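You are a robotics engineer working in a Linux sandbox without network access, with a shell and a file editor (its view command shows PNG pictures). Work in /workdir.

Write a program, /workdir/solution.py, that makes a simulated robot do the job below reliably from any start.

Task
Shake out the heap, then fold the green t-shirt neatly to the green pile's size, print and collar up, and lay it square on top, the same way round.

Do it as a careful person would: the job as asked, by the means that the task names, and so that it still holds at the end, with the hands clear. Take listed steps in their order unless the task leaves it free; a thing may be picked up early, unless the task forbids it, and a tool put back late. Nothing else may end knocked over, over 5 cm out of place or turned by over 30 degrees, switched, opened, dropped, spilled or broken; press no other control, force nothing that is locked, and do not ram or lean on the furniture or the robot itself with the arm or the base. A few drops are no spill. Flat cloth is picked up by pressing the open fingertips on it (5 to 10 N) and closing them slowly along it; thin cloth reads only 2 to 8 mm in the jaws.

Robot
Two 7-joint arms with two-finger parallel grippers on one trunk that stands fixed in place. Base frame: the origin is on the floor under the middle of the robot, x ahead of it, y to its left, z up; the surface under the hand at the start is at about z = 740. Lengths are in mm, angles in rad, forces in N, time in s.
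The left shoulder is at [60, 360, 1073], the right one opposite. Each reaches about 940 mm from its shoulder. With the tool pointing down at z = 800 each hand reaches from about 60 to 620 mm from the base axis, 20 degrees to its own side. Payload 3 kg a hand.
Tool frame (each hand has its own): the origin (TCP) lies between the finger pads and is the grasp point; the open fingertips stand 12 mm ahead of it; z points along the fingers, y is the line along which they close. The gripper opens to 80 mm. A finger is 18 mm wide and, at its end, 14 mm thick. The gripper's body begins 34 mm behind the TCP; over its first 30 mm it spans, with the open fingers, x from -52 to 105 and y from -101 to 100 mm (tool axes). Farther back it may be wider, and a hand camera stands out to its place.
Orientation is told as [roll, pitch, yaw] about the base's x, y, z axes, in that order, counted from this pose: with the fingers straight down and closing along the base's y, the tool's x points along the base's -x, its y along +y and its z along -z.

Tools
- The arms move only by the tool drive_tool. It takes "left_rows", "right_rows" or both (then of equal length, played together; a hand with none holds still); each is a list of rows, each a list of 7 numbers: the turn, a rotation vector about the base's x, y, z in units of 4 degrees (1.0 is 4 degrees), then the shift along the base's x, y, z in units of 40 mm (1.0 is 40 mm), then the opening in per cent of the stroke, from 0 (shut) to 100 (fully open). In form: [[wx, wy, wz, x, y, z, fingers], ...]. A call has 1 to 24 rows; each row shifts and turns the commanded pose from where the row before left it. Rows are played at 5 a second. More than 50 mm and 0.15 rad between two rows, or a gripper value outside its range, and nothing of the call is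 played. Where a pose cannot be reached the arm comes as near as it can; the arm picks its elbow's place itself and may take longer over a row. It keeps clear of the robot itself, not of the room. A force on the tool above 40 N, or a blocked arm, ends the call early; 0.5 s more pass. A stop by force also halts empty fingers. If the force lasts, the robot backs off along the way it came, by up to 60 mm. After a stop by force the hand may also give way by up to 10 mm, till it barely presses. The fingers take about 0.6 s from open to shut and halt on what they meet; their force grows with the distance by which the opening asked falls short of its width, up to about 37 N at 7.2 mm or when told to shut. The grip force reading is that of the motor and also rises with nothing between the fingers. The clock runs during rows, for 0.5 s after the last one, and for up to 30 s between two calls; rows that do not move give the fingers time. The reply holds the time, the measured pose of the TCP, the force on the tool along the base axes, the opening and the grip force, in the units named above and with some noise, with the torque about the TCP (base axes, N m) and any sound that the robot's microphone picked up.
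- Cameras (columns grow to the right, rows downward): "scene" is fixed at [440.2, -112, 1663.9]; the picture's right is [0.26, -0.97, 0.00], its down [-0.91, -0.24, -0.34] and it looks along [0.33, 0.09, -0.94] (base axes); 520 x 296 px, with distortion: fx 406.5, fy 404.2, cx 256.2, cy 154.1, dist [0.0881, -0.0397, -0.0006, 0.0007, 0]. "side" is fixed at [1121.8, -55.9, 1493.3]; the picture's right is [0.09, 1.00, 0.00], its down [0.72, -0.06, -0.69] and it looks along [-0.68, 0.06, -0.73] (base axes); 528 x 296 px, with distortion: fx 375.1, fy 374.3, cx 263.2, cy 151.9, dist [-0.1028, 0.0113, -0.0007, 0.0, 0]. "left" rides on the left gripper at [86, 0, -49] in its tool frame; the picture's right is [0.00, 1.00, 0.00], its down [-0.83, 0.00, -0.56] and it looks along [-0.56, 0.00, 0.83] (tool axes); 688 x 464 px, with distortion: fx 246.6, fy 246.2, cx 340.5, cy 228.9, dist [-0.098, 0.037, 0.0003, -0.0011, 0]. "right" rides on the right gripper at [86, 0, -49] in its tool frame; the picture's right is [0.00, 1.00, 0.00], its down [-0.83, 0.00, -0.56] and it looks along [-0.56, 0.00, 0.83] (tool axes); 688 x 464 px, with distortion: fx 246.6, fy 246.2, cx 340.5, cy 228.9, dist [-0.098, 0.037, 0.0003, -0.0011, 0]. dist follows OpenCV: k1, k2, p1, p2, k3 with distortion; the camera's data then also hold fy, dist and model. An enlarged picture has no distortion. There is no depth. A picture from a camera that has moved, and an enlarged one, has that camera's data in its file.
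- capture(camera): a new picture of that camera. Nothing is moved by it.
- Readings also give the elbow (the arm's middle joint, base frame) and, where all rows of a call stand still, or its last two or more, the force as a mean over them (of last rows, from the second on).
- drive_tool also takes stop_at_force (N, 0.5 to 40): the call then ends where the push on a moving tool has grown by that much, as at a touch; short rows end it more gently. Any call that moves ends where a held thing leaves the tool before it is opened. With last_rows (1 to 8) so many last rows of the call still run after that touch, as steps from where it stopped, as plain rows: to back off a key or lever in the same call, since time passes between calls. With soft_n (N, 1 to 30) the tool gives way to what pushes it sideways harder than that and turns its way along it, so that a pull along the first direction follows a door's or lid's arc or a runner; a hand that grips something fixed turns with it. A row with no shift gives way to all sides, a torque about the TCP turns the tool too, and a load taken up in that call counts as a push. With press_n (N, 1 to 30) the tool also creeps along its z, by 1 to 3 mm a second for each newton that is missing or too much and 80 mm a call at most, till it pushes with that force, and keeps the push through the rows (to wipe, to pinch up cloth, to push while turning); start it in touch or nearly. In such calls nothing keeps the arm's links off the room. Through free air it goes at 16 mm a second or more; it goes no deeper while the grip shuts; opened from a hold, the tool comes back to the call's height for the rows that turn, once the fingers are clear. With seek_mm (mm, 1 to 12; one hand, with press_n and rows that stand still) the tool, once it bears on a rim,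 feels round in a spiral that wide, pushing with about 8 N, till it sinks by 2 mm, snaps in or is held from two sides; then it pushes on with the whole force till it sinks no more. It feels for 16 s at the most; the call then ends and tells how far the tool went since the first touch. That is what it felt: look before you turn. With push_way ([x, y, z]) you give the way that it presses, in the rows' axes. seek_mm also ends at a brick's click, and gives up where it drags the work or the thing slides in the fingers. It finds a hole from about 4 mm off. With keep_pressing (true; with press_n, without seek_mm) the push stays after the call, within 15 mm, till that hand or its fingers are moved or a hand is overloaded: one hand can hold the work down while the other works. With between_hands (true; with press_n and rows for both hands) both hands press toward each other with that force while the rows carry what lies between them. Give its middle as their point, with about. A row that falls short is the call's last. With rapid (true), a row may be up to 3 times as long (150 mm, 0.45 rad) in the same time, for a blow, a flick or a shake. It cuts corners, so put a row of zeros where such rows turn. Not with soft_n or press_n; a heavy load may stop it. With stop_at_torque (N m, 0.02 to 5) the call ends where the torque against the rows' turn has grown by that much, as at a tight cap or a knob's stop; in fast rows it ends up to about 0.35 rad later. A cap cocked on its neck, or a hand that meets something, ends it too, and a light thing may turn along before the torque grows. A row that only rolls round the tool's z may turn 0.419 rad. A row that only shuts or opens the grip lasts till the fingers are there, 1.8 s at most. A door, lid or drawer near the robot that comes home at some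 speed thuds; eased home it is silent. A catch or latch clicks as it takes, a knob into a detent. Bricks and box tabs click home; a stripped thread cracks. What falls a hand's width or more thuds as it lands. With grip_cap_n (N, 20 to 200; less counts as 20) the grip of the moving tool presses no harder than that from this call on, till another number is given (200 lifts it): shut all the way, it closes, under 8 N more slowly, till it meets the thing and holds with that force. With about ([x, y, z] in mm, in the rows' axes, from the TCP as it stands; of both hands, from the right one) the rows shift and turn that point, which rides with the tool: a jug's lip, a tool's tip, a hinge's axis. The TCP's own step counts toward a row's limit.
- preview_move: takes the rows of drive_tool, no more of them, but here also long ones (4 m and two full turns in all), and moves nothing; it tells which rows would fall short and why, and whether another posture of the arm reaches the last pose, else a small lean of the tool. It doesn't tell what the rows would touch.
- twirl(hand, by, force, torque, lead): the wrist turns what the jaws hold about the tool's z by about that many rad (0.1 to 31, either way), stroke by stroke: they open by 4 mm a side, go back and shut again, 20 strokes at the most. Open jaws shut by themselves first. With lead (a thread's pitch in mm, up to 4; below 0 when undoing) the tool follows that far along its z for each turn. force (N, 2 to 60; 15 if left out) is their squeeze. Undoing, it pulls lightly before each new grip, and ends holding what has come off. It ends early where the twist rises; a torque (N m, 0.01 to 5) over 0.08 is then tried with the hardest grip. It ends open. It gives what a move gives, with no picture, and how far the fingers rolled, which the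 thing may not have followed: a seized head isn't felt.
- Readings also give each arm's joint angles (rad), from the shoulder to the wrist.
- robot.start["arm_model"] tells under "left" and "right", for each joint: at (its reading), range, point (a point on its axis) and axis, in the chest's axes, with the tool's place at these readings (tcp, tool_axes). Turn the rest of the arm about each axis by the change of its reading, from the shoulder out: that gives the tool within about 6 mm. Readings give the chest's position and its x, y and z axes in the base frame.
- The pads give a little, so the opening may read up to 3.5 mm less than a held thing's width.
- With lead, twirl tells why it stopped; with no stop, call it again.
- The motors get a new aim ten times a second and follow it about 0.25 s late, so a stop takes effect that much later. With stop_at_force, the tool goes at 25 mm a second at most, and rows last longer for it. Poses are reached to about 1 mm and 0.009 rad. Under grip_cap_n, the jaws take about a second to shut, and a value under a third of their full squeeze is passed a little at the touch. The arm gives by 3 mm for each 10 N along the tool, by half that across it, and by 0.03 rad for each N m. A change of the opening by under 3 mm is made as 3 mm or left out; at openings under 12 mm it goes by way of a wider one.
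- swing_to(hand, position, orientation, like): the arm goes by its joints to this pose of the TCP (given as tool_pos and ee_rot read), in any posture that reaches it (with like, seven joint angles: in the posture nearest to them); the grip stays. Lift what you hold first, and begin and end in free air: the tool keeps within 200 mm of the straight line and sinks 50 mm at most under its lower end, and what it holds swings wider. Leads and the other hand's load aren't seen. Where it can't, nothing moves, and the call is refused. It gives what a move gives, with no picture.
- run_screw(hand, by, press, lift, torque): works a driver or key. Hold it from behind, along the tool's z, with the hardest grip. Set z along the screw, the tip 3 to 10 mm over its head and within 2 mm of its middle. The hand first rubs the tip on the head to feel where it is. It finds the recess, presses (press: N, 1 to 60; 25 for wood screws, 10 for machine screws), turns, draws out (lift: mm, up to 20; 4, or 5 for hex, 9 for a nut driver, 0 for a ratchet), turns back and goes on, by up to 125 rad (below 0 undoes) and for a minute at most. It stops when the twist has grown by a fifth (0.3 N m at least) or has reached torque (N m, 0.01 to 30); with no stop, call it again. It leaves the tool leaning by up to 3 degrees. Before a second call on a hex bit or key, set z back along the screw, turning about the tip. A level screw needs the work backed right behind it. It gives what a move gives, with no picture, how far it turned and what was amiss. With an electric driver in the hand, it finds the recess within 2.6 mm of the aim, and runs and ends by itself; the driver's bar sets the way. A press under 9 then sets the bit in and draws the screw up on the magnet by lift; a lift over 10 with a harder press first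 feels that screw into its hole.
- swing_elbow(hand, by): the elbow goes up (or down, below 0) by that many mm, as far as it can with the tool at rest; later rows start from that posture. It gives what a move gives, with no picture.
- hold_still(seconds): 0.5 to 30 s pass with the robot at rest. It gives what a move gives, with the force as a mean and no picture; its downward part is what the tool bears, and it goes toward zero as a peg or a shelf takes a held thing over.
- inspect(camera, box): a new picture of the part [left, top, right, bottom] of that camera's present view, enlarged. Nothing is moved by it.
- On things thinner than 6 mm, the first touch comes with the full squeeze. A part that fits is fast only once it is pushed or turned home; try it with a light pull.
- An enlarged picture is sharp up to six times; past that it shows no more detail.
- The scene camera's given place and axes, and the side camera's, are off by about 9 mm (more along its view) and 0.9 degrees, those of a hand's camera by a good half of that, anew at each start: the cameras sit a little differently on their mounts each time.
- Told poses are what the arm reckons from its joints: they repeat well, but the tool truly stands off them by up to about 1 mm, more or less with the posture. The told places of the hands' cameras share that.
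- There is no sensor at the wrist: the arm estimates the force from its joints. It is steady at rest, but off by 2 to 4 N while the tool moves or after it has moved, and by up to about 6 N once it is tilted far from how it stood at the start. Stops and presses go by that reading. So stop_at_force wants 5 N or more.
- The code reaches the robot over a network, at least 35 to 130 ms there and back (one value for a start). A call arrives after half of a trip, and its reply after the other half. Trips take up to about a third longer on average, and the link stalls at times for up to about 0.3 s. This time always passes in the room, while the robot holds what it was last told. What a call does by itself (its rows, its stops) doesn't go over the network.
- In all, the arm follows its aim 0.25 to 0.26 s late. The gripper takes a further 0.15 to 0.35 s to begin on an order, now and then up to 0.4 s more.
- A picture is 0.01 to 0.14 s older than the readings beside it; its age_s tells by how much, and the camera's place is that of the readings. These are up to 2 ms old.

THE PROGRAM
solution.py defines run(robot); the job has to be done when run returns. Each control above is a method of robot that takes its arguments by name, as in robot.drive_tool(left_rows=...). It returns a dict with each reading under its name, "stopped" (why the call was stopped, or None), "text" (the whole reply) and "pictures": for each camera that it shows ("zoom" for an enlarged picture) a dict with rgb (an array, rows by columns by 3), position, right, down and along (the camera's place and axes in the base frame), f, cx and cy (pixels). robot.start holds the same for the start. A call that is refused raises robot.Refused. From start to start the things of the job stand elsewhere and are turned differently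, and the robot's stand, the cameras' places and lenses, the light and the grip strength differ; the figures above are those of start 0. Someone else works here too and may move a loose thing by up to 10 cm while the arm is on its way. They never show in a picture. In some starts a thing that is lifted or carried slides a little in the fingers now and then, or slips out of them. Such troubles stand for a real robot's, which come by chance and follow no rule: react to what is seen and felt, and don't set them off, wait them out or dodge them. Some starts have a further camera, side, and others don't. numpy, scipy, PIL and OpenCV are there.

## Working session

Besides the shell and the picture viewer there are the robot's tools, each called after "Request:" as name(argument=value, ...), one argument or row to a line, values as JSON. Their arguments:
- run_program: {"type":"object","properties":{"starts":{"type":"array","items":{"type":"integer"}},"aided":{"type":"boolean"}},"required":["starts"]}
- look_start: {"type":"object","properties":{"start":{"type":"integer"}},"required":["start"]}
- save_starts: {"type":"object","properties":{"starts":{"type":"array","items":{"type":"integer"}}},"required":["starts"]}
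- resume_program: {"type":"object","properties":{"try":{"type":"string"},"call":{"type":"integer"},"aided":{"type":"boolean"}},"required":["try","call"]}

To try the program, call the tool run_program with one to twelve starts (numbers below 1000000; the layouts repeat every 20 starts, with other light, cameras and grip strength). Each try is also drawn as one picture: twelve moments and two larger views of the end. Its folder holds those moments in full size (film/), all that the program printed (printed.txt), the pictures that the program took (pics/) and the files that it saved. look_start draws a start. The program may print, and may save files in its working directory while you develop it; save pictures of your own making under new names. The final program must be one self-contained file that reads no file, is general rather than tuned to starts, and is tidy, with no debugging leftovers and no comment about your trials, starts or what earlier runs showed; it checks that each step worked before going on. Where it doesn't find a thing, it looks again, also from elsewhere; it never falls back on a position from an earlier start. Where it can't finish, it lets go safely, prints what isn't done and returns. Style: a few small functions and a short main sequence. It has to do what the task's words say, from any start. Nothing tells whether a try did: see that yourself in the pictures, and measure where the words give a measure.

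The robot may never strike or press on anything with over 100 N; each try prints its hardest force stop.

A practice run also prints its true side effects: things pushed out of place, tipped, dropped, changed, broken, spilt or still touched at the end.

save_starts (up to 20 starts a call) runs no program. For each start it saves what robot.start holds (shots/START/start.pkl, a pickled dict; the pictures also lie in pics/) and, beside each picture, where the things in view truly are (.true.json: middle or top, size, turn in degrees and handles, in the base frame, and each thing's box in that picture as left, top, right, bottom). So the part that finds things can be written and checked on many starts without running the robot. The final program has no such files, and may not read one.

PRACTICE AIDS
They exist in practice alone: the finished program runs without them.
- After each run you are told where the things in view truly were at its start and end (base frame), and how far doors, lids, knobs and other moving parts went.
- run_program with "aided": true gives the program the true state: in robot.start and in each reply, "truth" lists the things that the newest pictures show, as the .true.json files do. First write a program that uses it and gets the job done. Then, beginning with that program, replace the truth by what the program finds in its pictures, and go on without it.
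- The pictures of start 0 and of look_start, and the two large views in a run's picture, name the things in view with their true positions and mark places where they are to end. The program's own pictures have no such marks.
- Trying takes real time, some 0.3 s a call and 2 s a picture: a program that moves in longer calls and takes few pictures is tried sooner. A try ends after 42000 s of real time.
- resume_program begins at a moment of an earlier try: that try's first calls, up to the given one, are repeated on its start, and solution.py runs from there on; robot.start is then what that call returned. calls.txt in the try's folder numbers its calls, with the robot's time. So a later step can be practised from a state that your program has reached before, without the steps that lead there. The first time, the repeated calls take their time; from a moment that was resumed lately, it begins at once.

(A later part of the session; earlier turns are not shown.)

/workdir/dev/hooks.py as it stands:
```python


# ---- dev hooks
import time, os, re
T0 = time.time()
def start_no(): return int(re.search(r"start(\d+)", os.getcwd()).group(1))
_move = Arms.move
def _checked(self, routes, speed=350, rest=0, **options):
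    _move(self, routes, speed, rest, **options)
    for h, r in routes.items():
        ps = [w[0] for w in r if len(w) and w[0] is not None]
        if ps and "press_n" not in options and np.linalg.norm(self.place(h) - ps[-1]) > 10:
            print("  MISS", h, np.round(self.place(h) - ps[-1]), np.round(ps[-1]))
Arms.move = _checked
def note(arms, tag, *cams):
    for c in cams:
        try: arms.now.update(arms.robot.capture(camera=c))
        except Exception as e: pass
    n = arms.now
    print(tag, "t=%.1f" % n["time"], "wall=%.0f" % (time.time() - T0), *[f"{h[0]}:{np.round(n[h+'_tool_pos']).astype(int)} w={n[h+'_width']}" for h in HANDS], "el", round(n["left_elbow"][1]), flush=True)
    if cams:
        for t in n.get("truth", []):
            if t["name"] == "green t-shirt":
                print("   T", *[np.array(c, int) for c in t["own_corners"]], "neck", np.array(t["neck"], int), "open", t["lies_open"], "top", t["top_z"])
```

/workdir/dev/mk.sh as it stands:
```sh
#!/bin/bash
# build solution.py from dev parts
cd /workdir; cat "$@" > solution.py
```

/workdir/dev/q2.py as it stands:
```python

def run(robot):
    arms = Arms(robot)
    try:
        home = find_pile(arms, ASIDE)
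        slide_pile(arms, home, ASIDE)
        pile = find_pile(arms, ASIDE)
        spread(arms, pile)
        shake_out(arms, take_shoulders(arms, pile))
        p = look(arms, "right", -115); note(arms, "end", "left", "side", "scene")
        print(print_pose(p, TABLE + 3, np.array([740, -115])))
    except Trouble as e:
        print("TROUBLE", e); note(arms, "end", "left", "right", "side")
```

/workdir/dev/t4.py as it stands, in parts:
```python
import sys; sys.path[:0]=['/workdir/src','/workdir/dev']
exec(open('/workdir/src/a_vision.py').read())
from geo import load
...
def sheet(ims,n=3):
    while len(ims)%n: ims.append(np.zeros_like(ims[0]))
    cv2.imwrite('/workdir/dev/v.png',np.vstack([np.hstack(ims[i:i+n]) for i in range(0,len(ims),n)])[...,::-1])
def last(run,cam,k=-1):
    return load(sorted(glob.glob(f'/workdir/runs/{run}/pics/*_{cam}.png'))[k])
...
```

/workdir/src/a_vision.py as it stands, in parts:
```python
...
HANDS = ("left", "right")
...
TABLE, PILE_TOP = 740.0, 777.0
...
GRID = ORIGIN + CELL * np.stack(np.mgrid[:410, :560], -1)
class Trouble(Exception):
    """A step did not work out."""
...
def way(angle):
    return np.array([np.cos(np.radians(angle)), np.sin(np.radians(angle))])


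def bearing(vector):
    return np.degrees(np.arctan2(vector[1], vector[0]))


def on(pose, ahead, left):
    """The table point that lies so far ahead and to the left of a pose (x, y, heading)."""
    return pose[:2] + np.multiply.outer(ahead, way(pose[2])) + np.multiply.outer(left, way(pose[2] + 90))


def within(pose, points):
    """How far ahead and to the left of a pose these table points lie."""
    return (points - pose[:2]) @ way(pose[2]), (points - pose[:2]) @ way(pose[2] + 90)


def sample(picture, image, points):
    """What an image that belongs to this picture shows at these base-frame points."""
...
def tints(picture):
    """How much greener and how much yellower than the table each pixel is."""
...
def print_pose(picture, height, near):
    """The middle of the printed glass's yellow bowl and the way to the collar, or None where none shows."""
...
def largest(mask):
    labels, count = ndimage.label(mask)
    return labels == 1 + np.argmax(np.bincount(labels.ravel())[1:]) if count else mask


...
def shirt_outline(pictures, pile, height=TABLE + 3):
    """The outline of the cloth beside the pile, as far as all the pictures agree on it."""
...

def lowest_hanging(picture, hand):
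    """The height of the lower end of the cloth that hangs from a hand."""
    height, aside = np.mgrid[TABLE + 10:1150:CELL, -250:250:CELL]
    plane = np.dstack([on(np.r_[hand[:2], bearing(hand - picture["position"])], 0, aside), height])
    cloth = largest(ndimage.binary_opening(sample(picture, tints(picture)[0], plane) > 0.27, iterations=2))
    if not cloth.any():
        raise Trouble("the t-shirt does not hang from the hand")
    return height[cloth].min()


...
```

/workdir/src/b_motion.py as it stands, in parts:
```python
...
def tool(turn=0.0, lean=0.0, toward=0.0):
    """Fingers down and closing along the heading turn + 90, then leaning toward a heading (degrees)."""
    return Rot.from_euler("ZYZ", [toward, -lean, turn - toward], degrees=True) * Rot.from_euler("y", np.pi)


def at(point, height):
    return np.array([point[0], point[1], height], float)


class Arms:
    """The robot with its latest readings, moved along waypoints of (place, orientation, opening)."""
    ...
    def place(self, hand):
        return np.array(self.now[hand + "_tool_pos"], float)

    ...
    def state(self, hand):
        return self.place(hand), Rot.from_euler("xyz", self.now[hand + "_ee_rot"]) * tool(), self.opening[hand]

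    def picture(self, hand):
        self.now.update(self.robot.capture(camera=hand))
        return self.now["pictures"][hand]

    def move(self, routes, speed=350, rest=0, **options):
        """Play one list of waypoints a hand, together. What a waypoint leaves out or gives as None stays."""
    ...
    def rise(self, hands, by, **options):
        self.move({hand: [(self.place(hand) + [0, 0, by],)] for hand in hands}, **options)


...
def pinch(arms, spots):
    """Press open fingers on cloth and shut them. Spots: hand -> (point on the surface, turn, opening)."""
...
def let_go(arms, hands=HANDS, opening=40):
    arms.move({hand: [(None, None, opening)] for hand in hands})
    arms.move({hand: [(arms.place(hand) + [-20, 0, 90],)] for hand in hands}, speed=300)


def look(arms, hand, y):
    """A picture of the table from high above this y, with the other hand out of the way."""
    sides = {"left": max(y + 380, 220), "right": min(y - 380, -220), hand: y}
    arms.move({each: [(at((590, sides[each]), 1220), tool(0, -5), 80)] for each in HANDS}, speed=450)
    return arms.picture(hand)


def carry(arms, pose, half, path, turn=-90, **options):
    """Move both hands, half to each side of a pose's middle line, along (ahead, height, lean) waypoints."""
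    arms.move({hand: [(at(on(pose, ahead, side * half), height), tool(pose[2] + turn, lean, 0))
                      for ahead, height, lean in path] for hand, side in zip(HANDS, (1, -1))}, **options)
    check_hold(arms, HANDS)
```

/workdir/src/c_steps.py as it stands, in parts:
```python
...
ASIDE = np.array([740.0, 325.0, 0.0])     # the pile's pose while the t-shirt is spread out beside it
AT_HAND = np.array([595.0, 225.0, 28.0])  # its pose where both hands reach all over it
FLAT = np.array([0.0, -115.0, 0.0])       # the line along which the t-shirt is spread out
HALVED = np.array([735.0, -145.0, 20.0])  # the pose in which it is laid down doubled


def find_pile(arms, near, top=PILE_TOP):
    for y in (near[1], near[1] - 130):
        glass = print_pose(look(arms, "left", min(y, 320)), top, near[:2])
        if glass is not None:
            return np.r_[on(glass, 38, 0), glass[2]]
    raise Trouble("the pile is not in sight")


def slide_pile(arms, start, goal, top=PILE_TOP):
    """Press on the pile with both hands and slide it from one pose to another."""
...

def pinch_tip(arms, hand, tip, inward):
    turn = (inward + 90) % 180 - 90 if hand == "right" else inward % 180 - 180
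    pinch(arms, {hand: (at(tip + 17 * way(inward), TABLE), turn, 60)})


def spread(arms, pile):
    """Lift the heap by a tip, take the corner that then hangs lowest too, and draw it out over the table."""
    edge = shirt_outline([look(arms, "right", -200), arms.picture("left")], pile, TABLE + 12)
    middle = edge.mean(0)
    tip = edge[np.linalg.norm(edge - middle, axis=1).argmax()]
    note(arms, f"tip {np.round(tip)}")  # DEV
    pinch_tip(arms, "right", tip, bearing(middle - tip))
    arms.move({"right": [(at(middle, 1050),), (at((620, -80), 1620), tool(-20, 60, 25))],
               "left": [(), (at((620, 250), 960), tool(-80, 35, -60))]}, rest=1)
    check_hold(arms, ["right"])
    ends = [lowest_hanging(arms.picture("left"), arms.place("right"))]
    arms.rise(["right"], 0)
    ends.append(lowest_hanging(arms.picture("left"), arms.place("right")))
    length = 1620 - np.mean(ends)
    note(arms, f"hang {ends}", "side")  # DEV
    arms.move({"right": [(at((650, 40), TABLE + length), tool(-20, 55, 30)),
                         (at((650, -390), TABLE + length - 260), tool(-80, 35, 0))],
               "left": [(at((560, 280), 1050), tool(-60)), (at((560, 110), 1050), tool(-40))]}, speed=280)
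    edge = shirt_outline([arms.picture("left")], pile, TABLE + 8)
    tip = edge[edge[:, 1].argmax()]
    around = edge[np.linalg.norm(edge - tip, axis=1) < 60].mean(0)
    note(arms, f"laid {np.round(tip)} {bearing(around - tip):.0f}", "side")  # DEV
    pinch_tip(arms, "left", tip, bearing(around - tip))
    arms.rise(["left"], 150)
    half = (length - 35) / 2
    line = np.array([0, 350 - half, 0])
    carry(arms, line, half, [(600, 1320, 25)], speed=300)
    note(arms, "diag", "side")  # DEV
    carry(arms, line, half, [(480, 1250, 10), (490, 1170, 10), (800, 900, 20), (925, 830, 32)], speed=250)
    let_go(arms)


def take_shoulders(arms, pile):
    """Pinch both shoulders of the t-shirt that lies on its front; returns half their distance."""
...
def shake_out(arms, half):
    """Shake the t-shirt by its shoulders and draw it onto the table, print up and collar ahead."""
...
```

```bash
cd /workdir; python3 - <<'E'
s=open('src/a_vision.py').read()
s=s.replace("cloth = largest(ndimage.binary_opening(sample(picture, tints(picture)[0], plane) > 0.27, iterations=2))","cloth = ndimage.binary_opening(sample(picture, tints(picture)[0], plane) > 0.27, iterations=3)")
s=s.replace('''def lowest_hanging''','''def tips(edge):
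    """For each point of an outline, the way into the cloth: the longer, the more pointed the cloth is there."""
    return (np.roll(edge, 50, 0) + np.roll(edge, -50, 0)) / 2 - edge


def lowest_hanging''')
open('src/a_vision.py','w').write(s)
s=open('src/c_steps.py').read()
s=s.replace('''def pinch_tip(arms, hand, tip, inward):
''','''def pinch_tip(arms, hand, edge, merit):
    """Pinch the tip of an outline that is best by this merit and by how pointed it is."""
    best = np.argmax(merit + 2 * np.linalg.norm(tips(edge), axis=1))
    tip, inward = edge[best], bearing(tips(edge)[best])
    note(arms, f"tip {np.round(tip)} {inward:.0f}", "side")  # DEV
''')
s=s.replace('''    tip = edge[np.linalg.norm(edge - middle, axis=1).argmax()]
    note(arms, f"tip {np.round(tip)}")  # DEV
    pinch_tip(arms, "right", tip, bearing(middle - tip))
''','''    pinch_tip(arms, "right", edge, np.linalg.norm(edge - middle, axis=1))
''')
a=s.index('    tip = edge[edge[:, 1]'); b=s.index('    arms.rise(["left"], 150)')
s=s[:a]+'    pinch_tip(arms, "left", edge, edge[:, 1])\n'+s[b:]
open('src/c_steps.py','w').write(s)
E
dev/mk.sh src/a_vision.py src/b_motion.py src/c_steps.py dev/hooks.py dev/q2.py; cd dev; cat > t5.py <<'E'
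from t4 import *
for r,tip in (('022_start0',(779,-107)),('022_start4',(601,-313)),('022_start11',(601,-313)),('022_start5',(779,-107))):
    pile=np.array([740,325,0.])
    e=shirt_outline([last(r,'right'),last(r,'left')],pile,752); d=np.linalg.norm(e-e.mean(0),axis=1)+2*np.linalg.norm(tips(e),axis=1); k=d.argmax(); 
    far=np.linalg.norm(e-e[k],axis=1)>80
    print(r,np.round(e[k]),round(bearing(tips(e)[k])),round(d[k]),tip,'next',round(d[far].max()),np.round(e[far][d[far].argmax()]))
print(lowest_hanging(last('018_start11','left',-4),np.array([618,-62,1617.])),866,lowest_hanging(last('018_start2','left',-4),np.array([618,-62,1617.])),828)
E
python3 t5.py
```

```text
022_start0 [754. -94.] -130 207 (779, -107) next 198 [ 800. -305.]
022_start4 [ 618. -329.] 62 203 (601, -313) next 176 [ 810. -222.]
022_start11 [ 618. -326.] 52 209 (601, -313) next 176 [ 604. -118.]
022_start5 [ 758. -100.] -122 203 (779, -107) next 197 [ 793. -306.]
840.0 866 860.0 828
```

```bash
cd /workdir; python3 - <<'E'
s=open('src/b_motion.py').read()
a=s.index('def look('); b=s.index('def carry')
s=s[:a]+'''def look(arms, hand, y):
    """A picture of the table from high above this y, with the other hand out of the way."""
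    sides = {"left": max(y + 380, 220), "right": min(y - 380, -220), hand: y}
    arms.move({each: [(at((590, sides[each]), 1220), tool(0, -5), 80)] for each in HANDS}, speed=600)
    return arms.picture(hand)


def look_twice(arms, hand, y):
    """Pictures from the near and the far side, in which the errors of the camera's mount are opposite."""
    near, side = look(arms, hand, y), (1 if hand == "right" else -1)
    halfway, start = (at((650, y), 1210), tool(90 * side)), arms.state(hand)
    arms.move({hand: [halfway, (at((700, y), 1190), tool(180, 15))]}, speed=700)
    far = arms.picture(hand)
    arms.move({hand: [halfway, start]}, speed=700)
    return [near, far]


'''+s[b:]
open('src/b_motion.py','w').write(s)
s=open('src/c_steps.py').read()
s=s.replace('[look(arms, "right", -200), arms.picture("left")]','look_twice(arms, "right", -220) + [arms.picture("left")]')
open('src/c_steps.py','w').write(s)
E
cat > dev/q2.py <<'E'

def run(robot):
    arms = Arms(robot)
    try:
        home = find_pile(arms, ASIDE)
        slide_pile(arms, home, ASIDE)
        pile = find_pile(arms, ASIDE)
        for p in look_twice(arms, "left", 300): print(np.round(print_pose(p, PILE_TOP, pile[:2]), 1))
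        spread(arms, pile)
        shake_out(arms, take_shoulders(arms, pile))
        for p in look_twice(arms, "right", -115): print(print_pose(p, TABLE + 3, np.array([740, -115])))
        note(arms, "end", "left", "side", "scene")
    except Trouble as e:
        print("TROUBLE", e); note(arms, "end", "left", "right", "side")
E
dev/mk.sh src/a_vision.py src/b_motion.py src/c_steps.py dev/hooks.py dev/q2.py; python3 -c "import solution"
```

```text
(no output)
```

Request:
run_program(
  starts=[0,4,5,11],
  aided=true,
)

```text
start 0: the program ran to its end; ended at 102 s after 66 calls; force stops 0; side effects: staff pile was pushed out of place; picture: runs/023_start0/film.png
truly, at the start (base frame, mm): green t-shirt middle [698.0, -232.0, 784.0], its own corners (two of the hem, then the upper outer ends) [[792.0, -225.0, 743.0], [688.0, -251.0, 742.0], [779.0, -107.0, 752.0], [767.0, -292.0, 741.0]], the middle of its top edge [589.0, -201.0, 744.0], 12% lying open; folded green t-shirt middle [836.0, 265.0, 769.0], turned -83.0 degrees; folded green t-shirt middle [841.0, 264.0, 749.0], turned -86.0 degrees
truly, at the end (base frame, mm): green t-shirt middle [671.0, -121.0, 719.0], its own corners (two of the hem, then the upper outer ends) [[471.0, 114.0, 536.0], [463.0, -339.0, 551.0], [781.0, -335.0, 741.0], [796.0, 62.0, 741.0]], the middle of its top edge [952.0, -127.0, 742.0], 66% lying open
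pressed t=6.3 wall=5 l:[812 328 792] w=30.0 r:[706 146 789] w=30.2 el 350
slid t=8.3 wall=9 l:[734 384 792] w=29.2 r:[605 218 789] w=30.0 el 383
  MISS right [ -5.   2. -10.] [605. 218. 879.]
[ 7.064e+02  3.221e+02 -6.000e-01]
[7.151e+02 3.171e+02 2.000e-01]
tip [ 757. -100.] -130 t=26.1 wall=23 l:[ 591  222 1220] w=79.9 r:[ 590 -219 1220] w=79.9 el 339
   T [ 792 -225  743] [ 688 -251  742] [ 779 -107  752] [ 767 -292  741] neck [ 589 -201  744] open 0.12 top 884.0
hang [np.float64(840.0), np.float64(842.0)] t=42.6 wall=347 l:[620 248 960] w=79.9 r:[ 619  -80 1615] w=6.5 el 345
   T [554  -1 862] [ 635  -76 1081] [ 637  -98 1620] [635 -78 968] neck [ 626 -170 1317] open 0.08 top 1636.0
tip [593.   8.] -84 t=46.4 wall=411 l:[ 560  110 1050] w=79.9 r:[ 649 -390 1259] w=6.2 el 318
   T [590   9 752] [ 677 -296  754] [ 646 -413 1250] [ 667 -182  741] neck [ 614 -416  956] open 0.16 top 1271.0
diag t=60.5 wall=652 l:[ 600  349 1321] w=3.5 r:[ 600 -393 1320] w=6.2 el 357
   T [ 599  368 1325] [586  30 986] [ 592 -414 1310] [611  84 879] neck [ 589 -251 1039] open 0.15 top 1338.0
spread t=68.5 wall=787 l:[ 590  220 1220] w=79.7 r:[ 590 -200 1221] w=79.9 el 337
   T [941 368 768] [635  25 746] [ 935 -422  747] [526  84 750] neck [ 673 -254  742] open 0.59 top 793.0
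[[ 558.  -79.]
 [ 835. -363.]] -45.76780657557089
shaken t=85.0 wall=1030 l:[ 520   84 1470] w=2.2 r:[ 521 -313 1469] w=3.2 el 321
   T [589 104 842] [ 563 -319  846] [ 572 -335 1307] [ 480   76 1333] neck [ 483 -128 1430] open 0.12 top 1472.0
flat t=90.1 wall=1100 l:[884  82 807] w=2.2 r:[ 884 -314  806] w=3.2 el 239
   T [474 114 536] [ 462 -337  552] [ 781 -335  741] [796  63 741] neck [ 860 -130  805] open 0.6 top 836.0
[ 7.42392936e+02 -1.18357616e+02 -4.00077529e-01]
[ 752.48101266 -124.57383966   -0.83213683]
end t=101.8 wall=1143 l:[ 589  264 1222] w=79.9 r:[ 590 -115 1221] w=79.9 el 348
   T [471 114 536] [ 463 -339  551] [ 781 -335  741] [796  62 741] neck [ 952 -127  742] open 0.66 top 766.0

start 4: the program ran to its end; ended at 79 s after 55 calls; force stops 0; side effects: staff pile was pushed out of place; picture: runs/023_start4/film.png
truly, at the start (base frame, mm): green t-shirt middle [682.0, -188.0, 784.0], its own corners (two of the hem, then the upper outer ends) [[588.0, -195.0, 743.0], [692.0, -169.0, 742.0], [601.0, -313.0, 752.0], [613.0, -128.0, 741.0]], the middle of its top edge [791.0, -219.0, 744.0], 12% lying open; folded green t-shirt middle [788.0, 292.0, 769.0], turned -103.0 degrees; folded green t-shirt middle [789.0, 286.0, 749.0], turned -105.0 degrees
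truly, at the end (base frame, mm): green t-shirt middle [842.0, -4.0, 751.0], its own corners (two of the hem, then the upper outer ends) [[947.0, 404.0, 752.0], [678.0, 69.0, 746.0], [985.0, -352.0, 753.0], [546.0, 91.0, 745.0]], the middle of its top edge [740.0, -231.0, 742.0], 54% lying open; folded green t-shirt middle [747.0, 314.0, 749.0], turned -94.0 degrees; folded green t-shirt middle [741.0, 325.0, 769.0], turned -92.0 degrees
pressed t=8.4 wall=7 l:[794 350 792] w=29.8 r:[632 216 789] w=29.8 el 358
slid t=9.8 wall=9 l:[735 383 792] w=28.4 r:[603 220 789] w=29.6 el 359
[707.6 323.1  -1. ]
[ 7.078e+02  3.269e+02 -5.000e-01]
tip [ 618. -323.] 56 t=28.4 wall=24 l:[ 591  221 1220] w=80.1 r:[ 590 -218 1220] w=79.7 el 338
   T [ 588 -195  743] [ 692 -169  742] [ 601 -313  752] [ 613 -128  741] neck [ 791 -219  744] open 0.12 top 884.0
hang [np.float64(900.0), np.float64(902.0)] t=43.4 wall=267 l:[620 249 960] w=80.1 r:[ 619  -80 1616] w=6.5 el 340
   T [ 679 -121  885] [ 611  -55 1109] [ 613  -64 1605] [ 609  -19 1001] neck [ 712  -40 1349] open 0.07 top 1634.0
tip [738. -68.] -108 t=47.2 wall=348 l:[ 560  111 1050] w=80.1 r:[ 650 -390 1199] w=6.3 el 317
   T [723 -68 742] [ 622 -193  770] [ 656 -372 1193] [603 -82 759] neck [ 692 -382  902] open 0.17 top 1211.0
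diag t=60.6 wall=572 l:[ 600  350 1320] w=6.1 r:[ 600 -333 1320] w=6.3 el 354
   T [ 592  373 1314] [ 555   84 1078] [ 607 -316 1315] [526 129 977] neck [ 594  -69 1283] open 0.18 top 1339.0
spread t=69.9 wall=732 l:[ 590  221 1219] w=80.1 r:[ 590 -200 1221] w=80.1 el 337
   T [947 404 752] [678  69 746] [ 985 -352  753] [546  91 745] neck [ 740 -231  742] open 0.54 top 792.0
[[ 608.  -79.]
 [ 930. -293.]] -33.621919408916845
  MISS left [ 1. -1. 34.] [612. -72. 780.]
  MISS right [-11.   2.  63.] [ 934. -286.  780.]
  MISS left [ 0. -1. 44.] [612. -72. 755.]
  MISS right [-12.   2.  78.] [ 934. -286.  755.]
TROUBLE the left hand holds no cloth
end t=78.7 wall=740 l:[613 -73 792] w=0.0 r:[ 922 -285  825] w=0.0 el 178
   T [947 404 752] [678  69 746] [ 985 -352  753] [546  91 745] neck [ 740 -231  742] open 0.54 top 792.0

start 5: the program ran to its end; ended at 55 s after 41 calls; force stops 1, the hardest at 40 N; side effects: staff pile was pushed out of place; staff tee is still touched; picture: runs/023_start5/film.png
truly, at the start (base frame, mm): green t-shirt middle [698.0, -233.0, 784.0], its own corners (two of the hem, then the upper outer ends) [[792.0, -225.0, 743.0], [688.0, -251.0, 742.0], [779.0, -108.0, 752.0], [767.0, -292.0, 741.0]], the middle of its top edge [589.0, -201.0, 744.0], 12% lying open; folded green t-shirt middle [841.0, 276.0, 769.0], turned -107.0 degrees; folded green t-shirt middle [841.0, 276.0, 749.0], turned -109.0 degrees
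truly, at the end (base frame, mm): green t-shirt middle [632.0, -268.0, 905.0], its own corners (two of the hem, then the upper outer ends) [[588.0, 25.0, 755.0], [615.0, -270.0, 748.0], [644.0, -412.0, 1246.0], [678.0, -192.0, 741.0]], the middle of its top edge [604.0, -411.0, 955.0], 16% lying open; folded green t-shirt middle [749.0, 323.0, 749.0], turned -93.0 degrees; folded green t-shirt middle [743.0, 331.0, 769.0], turned -90.0 degrees
pressed t=8.7 wall=7 l:[847 330 791] w=29.7 r:[674 210 788] w=29.4 el 359
slid t=10.7 wall=10 l:[735 383 792] w=28.7 r:[603 220 789] w=29.7 el 368
  MISS left [ -5.   2. -13.] [735. 383. 882.]
  MISS right [ -3.  -1. -11.] [603. 220. 879.]
[702.5 326.2   0. ]
[7.129e+02 3.383e+02 4.000e-01]
tip [ 762. -104.] -127 t=28.2 wall=25 l:[ 590  222 1220] w=79.5 r:[ 590 -218 1221] w=79.9 el 339
   T [ 792 -225  743] [ 688 -251  742] [ 779 -108  752] [ 767 -292  741] neck [ 589 -201  744] open 0.12 top 884.0
hang [np.float64(842.0), np.float64(860.0)] t=43.9 wall=329 l:[620 247 960] w=79.5 r:[ 619  -81 1617] w=6.9 el 341
   T [529 -49 868] [ 650  -75 1086] [ 632 -102 1624] [660 -72 973] neck [ 611 -160 1320] open 0.07 top 1639.0
tip [580.  23.] -75 t=48.5 wall=403 l:[ 560  111 1050] w=79.5 r:[ 650 -389 1250] w=6.9 el 318
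   T [589  29 750] [ 615 -270  748] [ 644 -412 1246] [ 678 -192  741] neck [ 615 -415  955] open 0.16 top 1264.0
TROUBLE stopped in row 1 (left hand): the force on the tool passed its limit at 40 N (the readings are from after the stop); the commanded pose is now the measured one
end t=54.3 wall=485 l:[585   6 752] w=38.9 r:[ 650 -389 1250] w=6.9 el 230
   T [588  25 755] [ 615 -270  748] [ 644 -412 1246] [ 678 -192  741] neck [ 604 -411  955] open 0.16 top 1264.0

start 11: the program ran to its end; ended at 90 s after 66 calls; force stops 0; side effects: staff pile was pushed out of place; picture: runs/023_start11/film.png
truly, at the start (base frame, mm): green t-shirt middle [682.0, -187.0, 784.0], its own corners (two of the hem, then the upper outer ends) [[588.0, -195.0, 743.0], [692.0, -169.0, 742.0], [601.0, -313.0, 752.0], [613.0, -128.0, 741.0]], the middle of its top edge [791.0, -219.0, 744.0], 12% lying open; folded green t-shirt middle [781.0, 270.0, 769.0], turned -109.0 degrees; folded green t-shirt middle [780.0, 271.0, 749.0], turned -112.0 degrees
truly, at the end (base frame, mm): green t-shirt middle [676.0, -108.0, 721.0], its own corners (two of the hem, then the upper outer ends) [[498.0, 97.0, 549.0], [460.0, -324.0, 552.0], [790.0, -391.0, 741.0], [796.0, 75.0, 741.0]], the middle of its top edge [964.0, -113.0, 742.0], 67% lying open
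pressed t=7.1 wall=6 l:[796 329 792] w=30.4 r:[620 213 790] w=30.0 el 355
slid t=8.9 wall=8 l:[735 382 792] w=29.2 r:[603 222 789] w=29.8 el 357
  MISS left [ -5.   3. -10.] [735. 382. 882.]
  MISS right [ -2.  -2. -12.] [603. 222. 879.]
[707.7 321.9  -2.1]
[701.2 322.3  -1.4]
tip [ 618. -326.] 52 t=25.8 wall=23 l:[ 590  220 1220] w=80.0 r:[ 589 -218 1220] w=80.0 el 338
   T [ 588 -195  743] [ 692 -169  742] [ 601 -313  752] [ 613 -128  741] neck [ 791 -219  744] open 0.12 top 884.0
hang [np.float64(908.0), np.float64(908.0)] t=37.9 wall=192 l:[620 250 960] w=80.0 r:[ 620  -80 1617] w=4.8 el 340
   T [632  -8 907] [ 683  -58 1122] [ 619  -66 1600] [ 630 -111 1002] neck [ 581  -33 1350] open 0.06 top 1644.0
tip [731.  23.] -67 t=41.7 wall=294 l:[ 560  110 1050] w=80.0 r:[ 650 -390 1193] w=4.8 el 317
   T [733  25 742] [ 728 -208  756] [ 656 -374 1182] [ 626 -128  741] neck [ 586 -376  913] open 0.18 top 1213.0
diag t=53.8 wall=506 l:[ 600  350 1320] w=4.2 r:[ 599 -327 1320] w=4.6 el 368
   T [ 603  365 1315] [ 572   58 1014] [ 606 -310 1308] [577  76 858] neck [ 569 -245 1053] open 0.14 top 1336.0
spread t=62.1 wall=639 l:[ 590  221 1220] w=80.0 r:[ 590 -200 1220] w=79.6 el 337
   T [950 342 742] [666  40 751] [ 957 -370  785] [499  67 749] neck [ 689 -259  742] open 0.61 top 795.0
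[[ 558. -103.]
 [ 874. -348.]] -37.8122937389864
shaken t=74.7 wall=842 l:[ 520   85 1470] w=2.2 r:[ 520 -314 1471] w=2.0 el 325
   T [606  72 848] [ 566 -316  849] [ 473 -388 1345] [ 472   91 1333] neck [ 483 -108 1408] open 0.13 top 1470.0
flat t=80.0 wall=920 l:[886  85 805] w=2.2 r:[ 885 -315  805] w=2.0 el 232
   T [498  97 550] [ 460 -323  552] [ 791 -390  741] [796  75 741] neck [ 872 -115  760] open 0.62 top 814.0
[ 754.94552529 -103.82879377   -1.01048235]
[ 752.04391218 -106.6746507    -0.82555476]
end t=89.5 wall=954 l:[ 591  265 1220] w=80.0 r:[ 590 -117 1220] w=80.0 el 348
   T [498  97 549] [ 460 -324  552] [ 790 -391  741] [796  75 741] neck [ 964 -113  742] open 0.67 top 771.0
```

```bash
cd /workdir; cat > dev/s.py <<'E'
import sys
from t4 import *
# s.py run:cam:idx[:z] ...  rectified with outline; z omitted = raw
ims=[]
for a in sys.argv[1:]:
    a=a.split(':'); p=last(a[0],a[1],int(a[2]))
    if len(a)>3:
        z=float(a[3] or 743); im=np.uint8(sample(p,p['rgb'],np.dstack([GRID,np.full(GRID.shape[:2],z)])))[::-1,::-1].copy()
        for x in range(400,1150,100): r=409-int((x-330)/2); im[r,::6]=(255,0,0); cv2.putText(im,str(x),(0,r),0,0.35,(255,255,0),1)
        for y in range(-500,550,100): c=559-int((y+560)/2); im[::6,c]=(255,0,0); cv2.putText(im,str(y),(c,10),0,0.35,(255,255,0),1)
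    else:
        im=np.zeros((410,560,3),np.uint8); r=cv2.resize(p['rgb'],(560,int(560*p['rgb'].shape[0]/p['rgb'].shape[1]))); im[:len(r)]=r
    cv2.putText(im,':'.join(a),(100,404),0,0.45,(255,0,0),1); ims.append(im)
sheet(ims,2 if len(ims) in (2,4) else min(3,len(ims)))
E
cd dev; python3 s.py 023_start0:right:-3: 023_start11:right:-3: 023_start4:right:-2: 023_start0:right:-1: 023_start11:right:-1: 023_start5:left:-1; cat ../runs/023_start0/calls.txt | awk '{printf "%s:%s:%s ", $1,$2,substr($4,1,3)}'
```

```text
1:1.2:dri 2:1.3:cap 3:3.7:dri 4:5.1:dri 5:6.3:dri 6:8.3:dri 7:9.4:dri 8:11.9:dri 9:12.0:cap 10:13.7:dri 11:13.7:cap 12:16.2:dri 13:16.3:cap 14:18.7:dri 15:20.4:dri 16:20.5:cap 17:23.6:dri 18:23.7:cap 19:26.1:dri 20:26.2:cap 21:26.5:cap 22:28.8:dri 23:29.8:dri 24:31.0:dri 25:36.6:dri 26:40.9:dri 27:41.0:cap 28:42.6:dri 29:42.7:cap 30:42.8:cap 31:46.4:dri 32:46.5:cap 33:46.7:cap 34:48.5:dri 35:49.5:dri 36:50.7:dri 37:56.3:dri 38:57.7:dri 39:60.5:dri 40:60.6:cap 41:64.6:dri 42:65.8:dri 43:66.8:dri 44:68.5:dri 45:68.6:cap 46:68.7:cap 47:71.4:dri 48:72.6:dri 49:73.7:dri 50:79.3:dri 51:80.7:dri 52:83.4:dri 53:85.0:dri 54:85.1:cap 55:90.1:dri 56:90.2:cap 57:91.6:dri 58:93.3:dri 59:95.8:dri 60:95.9:cap 61:99.1:dri 62:99.2:cap 63:101.8:dri 64:102.0:cap 65:102.1:cap 66:102.2:cap 
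```

View /workdir/dev/v.png

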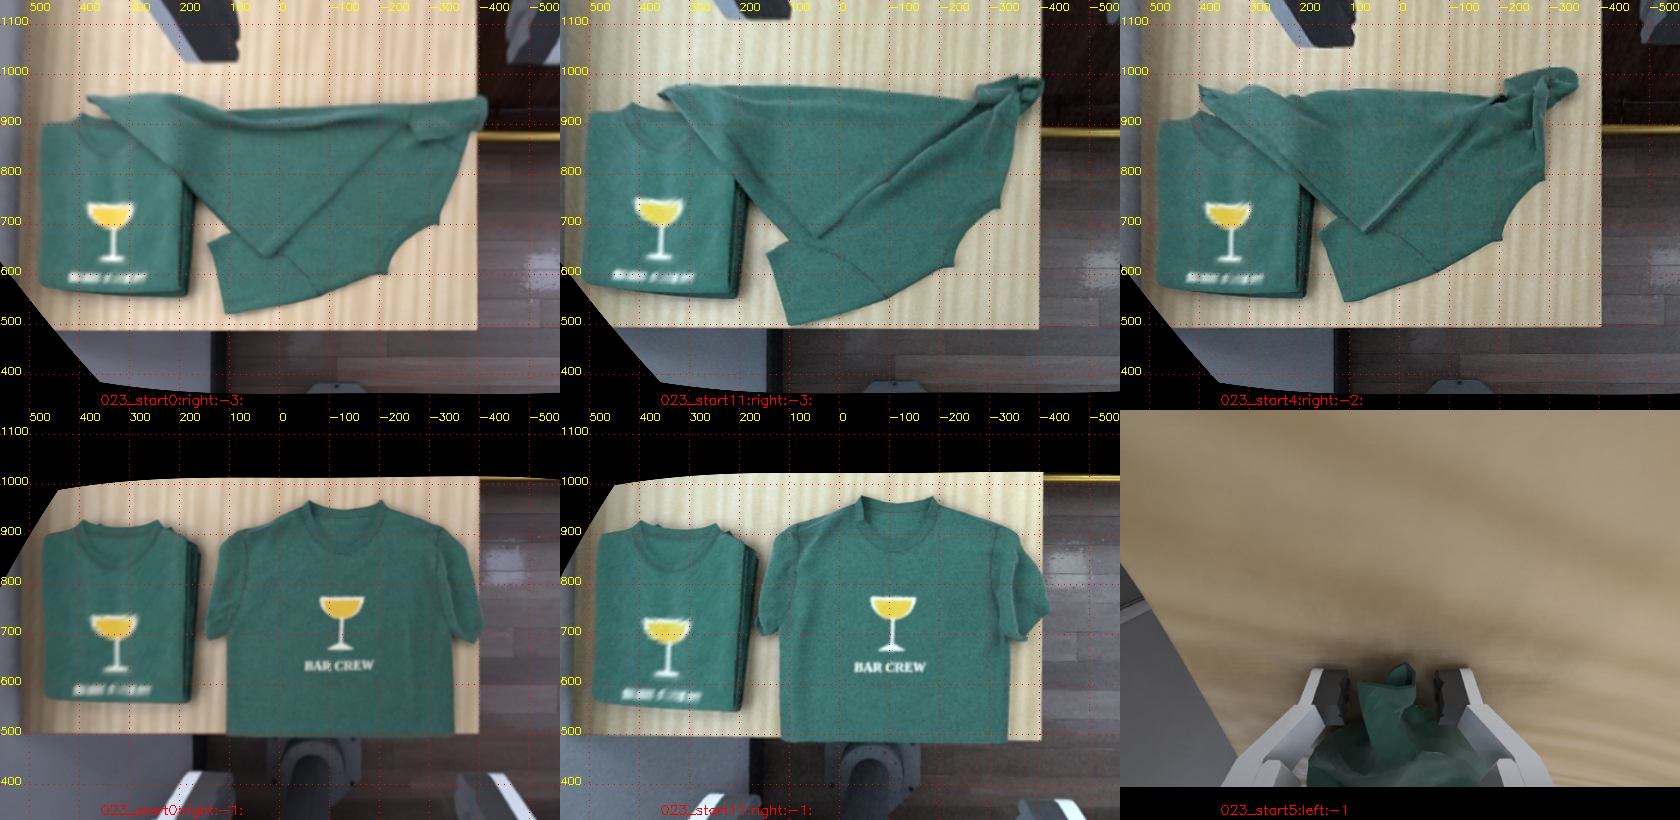

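```bash
cd /workdir/dev; python3 - <<'E'
from t4 import *
ims=[]
for r,c,S,mine in (('023_start0',(750,-130),(779,-107),(757,-100)),('023_start4',(630,-290),(601,-313),(618,-323))):
    for k in (1,2):
        p=last(r,'right',k); X,Y=np.mgrid[c[0]+102:c[0]-103:-0.5,c[1]+140:c[1]-140:-0.5]
        im=np.uint8(np.clip(sample(p,p['rgb'],np.dstack([X,Y,np.full(X.shape,752)]))*1.5,0,255))
        for q,col in ((S,(255,0,0)),(mine,(255,255,0))): cv2.circle(im,(int((c[1]+140-q[1])*2),int((c[0]+102-q[0])*2)),4,col,1)
        ims.append(im)
sheet(ims,2)
E
grep -l "S-lay\|side" e*.py | tr '\n' ' '; cat ../runs/011_start2/printed.txt | cut -c1-160 | tail -22
```

```text
e1.py e10.py e12.py e2.py e3.py e4.py e6.py e7.py e8.py e9.py shut t=80.9 wall=283 l:[770 239 794] w=2.9 F=[-1.0, -0.9, 7.0] r:[ 773 -344  754] w=3.1 F=[-0.1, 0.1, 7.1] el 308
615 t=84.4 wall=313 l:[ 751  270 1296] w=2.6 F=[0.3, -0.3, -0.6] r:[ 750 -345 1296] w=3.1 F=[0.8, -0.1, -2.5] el 336
side hold t=85.8 wall=323 l:[ 750  290 1300] w=2.6 F=[1.1, -1.9, -0.6] r:[ 750 -345 1300] w=3.1 F=[1.1, -0.7, -1.4] el 342
   T [749 240 973] [ 770  258 1140] [ 785 -283 1090] [ 710 -189  817] neck [ 731 -359 1150] open 0.14 top 1301.0
look t=95.1 wall=403 l:[ 540  200 1229] w=80.1 F=[0.9, -0.2, -0.1] r:[ 539 -200 1229] w=79.6 F=[1.3, -2.1, -0.6] el 336
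   T [689 254 781] [655 249 783] [ 611 -289  748] [ 698 -181  741] neck [ 659 -361  742] open 0.49 top 801.0
```

View /workdir/dev/v.png

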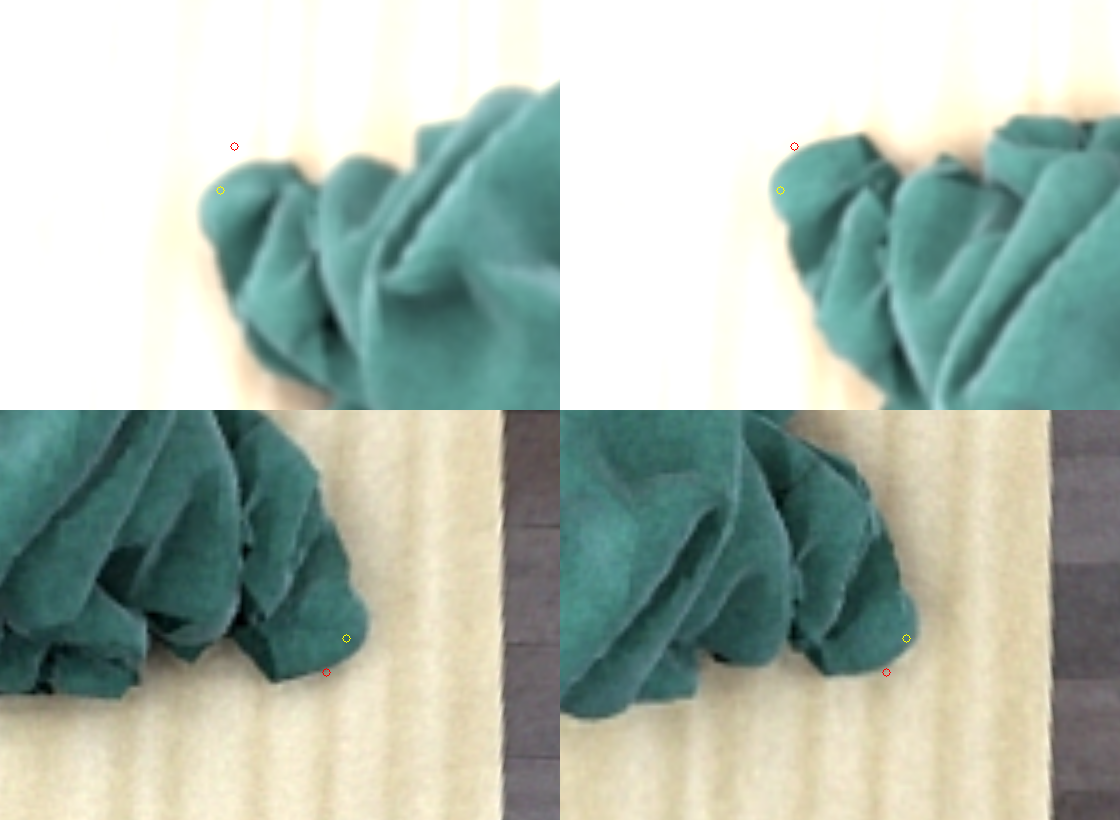

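```bash
cd /workdir/dev; grep -l "side hold" e*.py; cat $(grep -l "side hold" e*.py | tail -1) | tail -22
```

```text
e6.py
e7.py

def run(robot):
    b = Bot(robot)
    pinch2(b, right=([772, -345, TABLE], tool(90), 40), left=([770, 240, 779], tool(-90), 40))
    def side(pts, D=630, **k):
        b.go(right=[([x, -345, z], tool(90, tl)) for x, z, tl in pts], left=[([x, -345 + D, max(z, 798)], tool(-90, tl)) for x, z, tl in pts], **k)
    side([(700, 950, 0), (750, 1300, 20)], D=615, speed=300)
    b.say("615")
    side([(750, 1300, 20)], D=635, hold=3)
    b.snap("side", "scene"); b.say("side hold"); b.truth()
    side([(750, 1265, 20), (520, 1030, 0), (800, 760, 0)], D=630, speed=200)
    side([(800, 757, 0)], D=620)
    b.go(left=(None, None, 30), right=(None, None, 30))
    look(b, "left", "right"); b.snap("side", "scene")
```

```bash
cd /workdir; python3 - <<'E'
s=open('src/c_steps.py').read()
s=s.replace("AT_HAND = np.array([595.0, 225.0, 28.0])","AT_HAND = np.array([600.0, 238.0, 20.0])").replace("HALVED = np.array([735.0, -145.0, 20.0])","HALVED = np.array([742.0, -148.0, 20.0])")
s+='''

def measure(pictures, pile, near, gauge):
    """The print's pose and what a gauge reads off the outline around it, as a mean over the pictures."""
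    readings = []
    for picture in pictures:
        glass = print_pose(picture, TABLE + 4, near)
        if glass is None:
            raise Trouble("the print does not show")
        readings.append([*glass, *gauge(*within(glass, shirt_outline([picture], pile)))])
    print(np.round(readings, 1))  # DEV
    return np.mean(readings, 0)[:3], np.mean(readings, 0)[3:]


def fold_in_half(arms, pile):
    """Lift the flat t-shirt by both side seams at half its length and lay it down with the hem under the collar."""
    def seams(ahead, left):
        return left[abs(ahead + BOWL_TO_FOLD) < 20].max(), left[abs(ahead + BOWL_TO_FOLD) < 20].min()

    glass, (left, right) = measure(look_twice(arms, "right", FLAT[1]), pile, on(FLAT, 750, 0), seams)
    pinch(arms, {hand: (at(on(glass, -BOWL_TO_FOLD, aside), TABLE), glass[2] - 90, 40)
                 for hand, aside in zip(HANDS, (left - 11, right + 11))})
    note(arms, "seams")  # DEV
    half = (left - right) / 2 - 11
    arms.rise(HANDS, 390, speed=300)
    carry(arms, HALVED, half, [(135, 1125, 45)], speed=220)
    note(arms, "doubled", "side")  # DEV
    carry(arms, HALVED, half, [(125, 1090, 45), (-150, 795, 5), (-176, 764, 0)], speed=180)
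    note(arms, "laid", "side")  # DEV
    let_go(arms, opening=30)


def fold_onto(arms, pile):
    """Lift the doubled t-shirt along its left third and lay it on the pile, with both sides turned under."""
    def ends(ahead, left):
        line = abs(left - HALF_WIDTH) < 9
        return ahead[line & (ahead > 0)].mean(), ahead[line & (ahead < 0)].mean()

    glass, (top, fold) = measure(look_twice(arms, "right", HALVED[1]), pile, HALVED[:2], ends)
    note(arms, "halved", "side")  # DEV
    pinch(arms, {"left": (at(on(glass, top - 16, HALF_WIDTH), TABLE), glass[2] - 90, 56),
                 "right": (at(on(glass, fold + 8, HALF_WIDTH), TABLE), glass[2] - 90, 40)})
    note(arms, "ends")  # DEV
    half = (top - 16 - fold - 8) / 2
    across = np.r_[on(pile, -182 + 8 + half, 0), pile[2] - 90]
    arms.move({hand: [(arms.place(hand) + [-40, 30, 250],)] for hand in HANDS}, speed=250)
    carry(arms, across, half, [(-76, 1310, 20)], turn=0, speed=250)
    note(arms, "over", "side")  # DEV
    carry(arms, across, half, [(-76, 1285, 20), (143, 1066, 10)], turn=0, speed=180)
    note(arms, "reverse", "side")  # DEV
    carry(arms, across, half, [(-138, 802, 0)], turn=0, speed=180)
    note(arms, "down", "side")  # DEV
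    let_go(arms, opening=30)
'''
s=s.replace("\n\n\ndef find_pile","\nBOWL_TO_FOLD, HALF_WIDTH = 140, 136\n\n\ndef find_pile",1)
a=s.index('def pinch_tip'); b=s.index('def spread')
s=s[:a]+s[b:]
s=s.replace('''    pinch_tip(arms, "right", edge, np.linalg.norm(edge - middle, axis=1))
''','''    tip, inward = best_tip(edge, np.linalg.norm(edge - middle, axis=1))
    note(arms, f"tip {np.round(tip)} {inward:.0f}", "side")  # DEV
    pinch(arms, {"right": (at(tip + 3 * way(inward), TABLE), inward % 180 - 90, 46)})
''').replace('''    pinch_tip(arms, "left", edge, edge[:, 1])
''','''    tip, inward = best_tip(edge, edge[:, 1])
    note(arms, f"tip {np.round(tip)} {inward:.0f}", "side")  # DEV
    pinch(arms, {"left": (at(tip + 17 * way(inward), TABLE), inward % 180 - 180, 56)})
''')
open('src/c_steps.py','w').write(s)
s=open('src/a_vision.py').read()
a=s.index('def tips('); b=s.index('def lowest_hanging')
s=s[:a]+'''def best_tip(edge, merit):
    """The point of an outline that is best by this merit and by how pointed it is, and the way into the cloth."""
    inward = (np.roll(edge, 50, 0) + np.roll(edge, -50, 0)) / 2 - edge
    best = np.argmax(merit + 2 * np.linalg.norm(inward, axis=1))
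    return edge[best], bearing(inward[best])


'''+s[b:]
open('src/a_vision.py','w').write(s)
E
cat > dev/q3.py <<'E'

def run(robot):
    arms = Arms(robot)
    try:
        pile = find_pile(arms, ASIDE)
        fold_in_half(arms, pile)
        look(arms, "right", -150)
        slide_pile(arms, pile, AT_HAND)
        pile = find_pile(arms, AT_HAND); print("pile", np.round(pile))
        fold_onto(arms, pile)
        look_twice(arms, "left", 240); note(arms, "folded", "side", "scene")
        slide_pile(arms, pile, np.array([781, 270, -19.]), top=795)
        look_twice(arms, "left", 270); note(arms, "end", "side", "scene")
    except Trouble as e:
        print("TROUBLE", e); note(arms, "end", "left", "right", "side")
E
dev/mk.sh src/a_vision.py src/b_motion.py src/c_steps.py dev/hooks.py dev/q3.py; cd dev; cat > t5.py <<'E'
from t4 import *
exec(open('/workdir/src/b_motion.py').read()); exec(open('/workdir/src/c_steps.py').read())
for r in ('023_start0','023_start11'):
    print(measure([last(r,'right',-2),last(r,'right',-1)],ASIDE,on(FLAT,750,0),lambda a,l:(l[abs(a+140)<20].max(),l[abs(a+140)<20].min(),a.max(),a[(abs(l-136)<9)&(a>0)].mean(),a[(abs(l+136)<9)&(a>0)].mean())))
E
python3 t5.py; sed -n 55,60p ../runs/023_start11/calls.txt; cat kin.py | head -40
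```

```text
[[ 7.422e+02 -1.184e+02 -5.000e-01  2.274e+02 -2.220e+02  2.103e+02
   1.746e+02  1.843e+02]
 [ 7.525e+02 -1.245e+02 -7.000e-01  2.272e+02 -2.233e+02  2.128e+02
   1.736e+02  1.841e+02]]
(array([ 7.47352277e+02, -1.21465146e+02, -5.75046401e-01]), array([ 227.27595815, -222.6606031 ,  211.58240615,  174.11781069,
        184.20056184]))
[[ 754.5 -103.5   -0.9  223.6 -232.7  225.7  183.3  192.8]
 [ 752.1 -106.7   -0.8  223.1 -233.2  221.   182.3  192.1]]
(array([ 753.32257405, -105.09725792,   -0.84154448]), array([ 223.35290519, -232.97328985,  223.35412852,  182.80264907,
        192.43598207]))
55 80.0 s drive_tool
56 80.0 s capture
57 81.4 s drive_tool
58 82.5 s drive_tool
59 84.5 s drive_tool
60 84.6 s capture
import pickle, numpy as np
from scipy.spatial.transform import Rotation as Rot
from scipy.optimize import least_squares
import sys; sys.path.insert(0,'/workdir/dev')
from base import rpy, frame
S=pickle.load(open('/workdir/shots/0/start.pkl','rb'))
M=S['arm_model']; CH=np.array([0,0,1073.])
def rod(a,t):
    K=np.array([[0,-a[2],a[1]],[a[2],0,-a[0]],[-a[1],a[0],0]])
    return np.eye(3)+np.sin(t)*K+(1-np.cos(t))*K@K
def fk(h,q):
    m=M[h]; R=np.eye(3); t=CH.copy(); pts=[]; axs=[]
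    for a,p,q0,qi in zip(m['axis'],m['point'],m['at'],q):
        a=np.array(a);a=a/np.linalg.norm(a);p=np.array(p)
        pts.append(R@p+t); axs.append(R@a)
        Ri=rod(a,qi-q0)
        t=t+R@(p-Ri@p); R=R@Ri
    return R@np.array(m['tcp'])+t, R@np.array(m['tool_axes']).T, np.array(pts), np.array(axs)
def ik(h,p,R,q0=None,it=60):
    m=M[h]; lo,hi=np.array(m['range']).T
    q=np.array(m['at'] if q0 is None else q0,float)
    for _ in range(it):
        P,Q,pts,ax=fk(h,q)
        e=np.r_[(np.array(p)-P)/300,Rot.from_matrix(R@Q.T).as_rotvec()]
        if np.abs(e).max()<1e-3: break
        J=np.vstack([np.cross(ax,P-pts).T/300,ax.T])
        free=np.ones(7,bool)
        for _ in range(3):
            Jf=J*free
            dq=Jf.T@np.linalg.solve(Jf@Jf.T+1e-3*np.eye(6),e)
            bad=((q<=lo+1e-6)&(dq<0))|((q>=hi-1e-6)&(dq>0))
            if not bad.any(): break
            free&=~bad
        dq*=min(1,0.3/np.abs(dq).max())
        q=np.clip(q+dq,lo,hi)
    P,Q,pts,ax=fk(h,q)
    return q,np.linalg.norm(P-p),np.degrees(Rot.from_matrix(R@Q.T).magnitude()),pts
def track(h,poses,q0=None,show=True):
    q=np.array(M[h]['at'] if q0 is None else q0)
    for p,R in poses:
```

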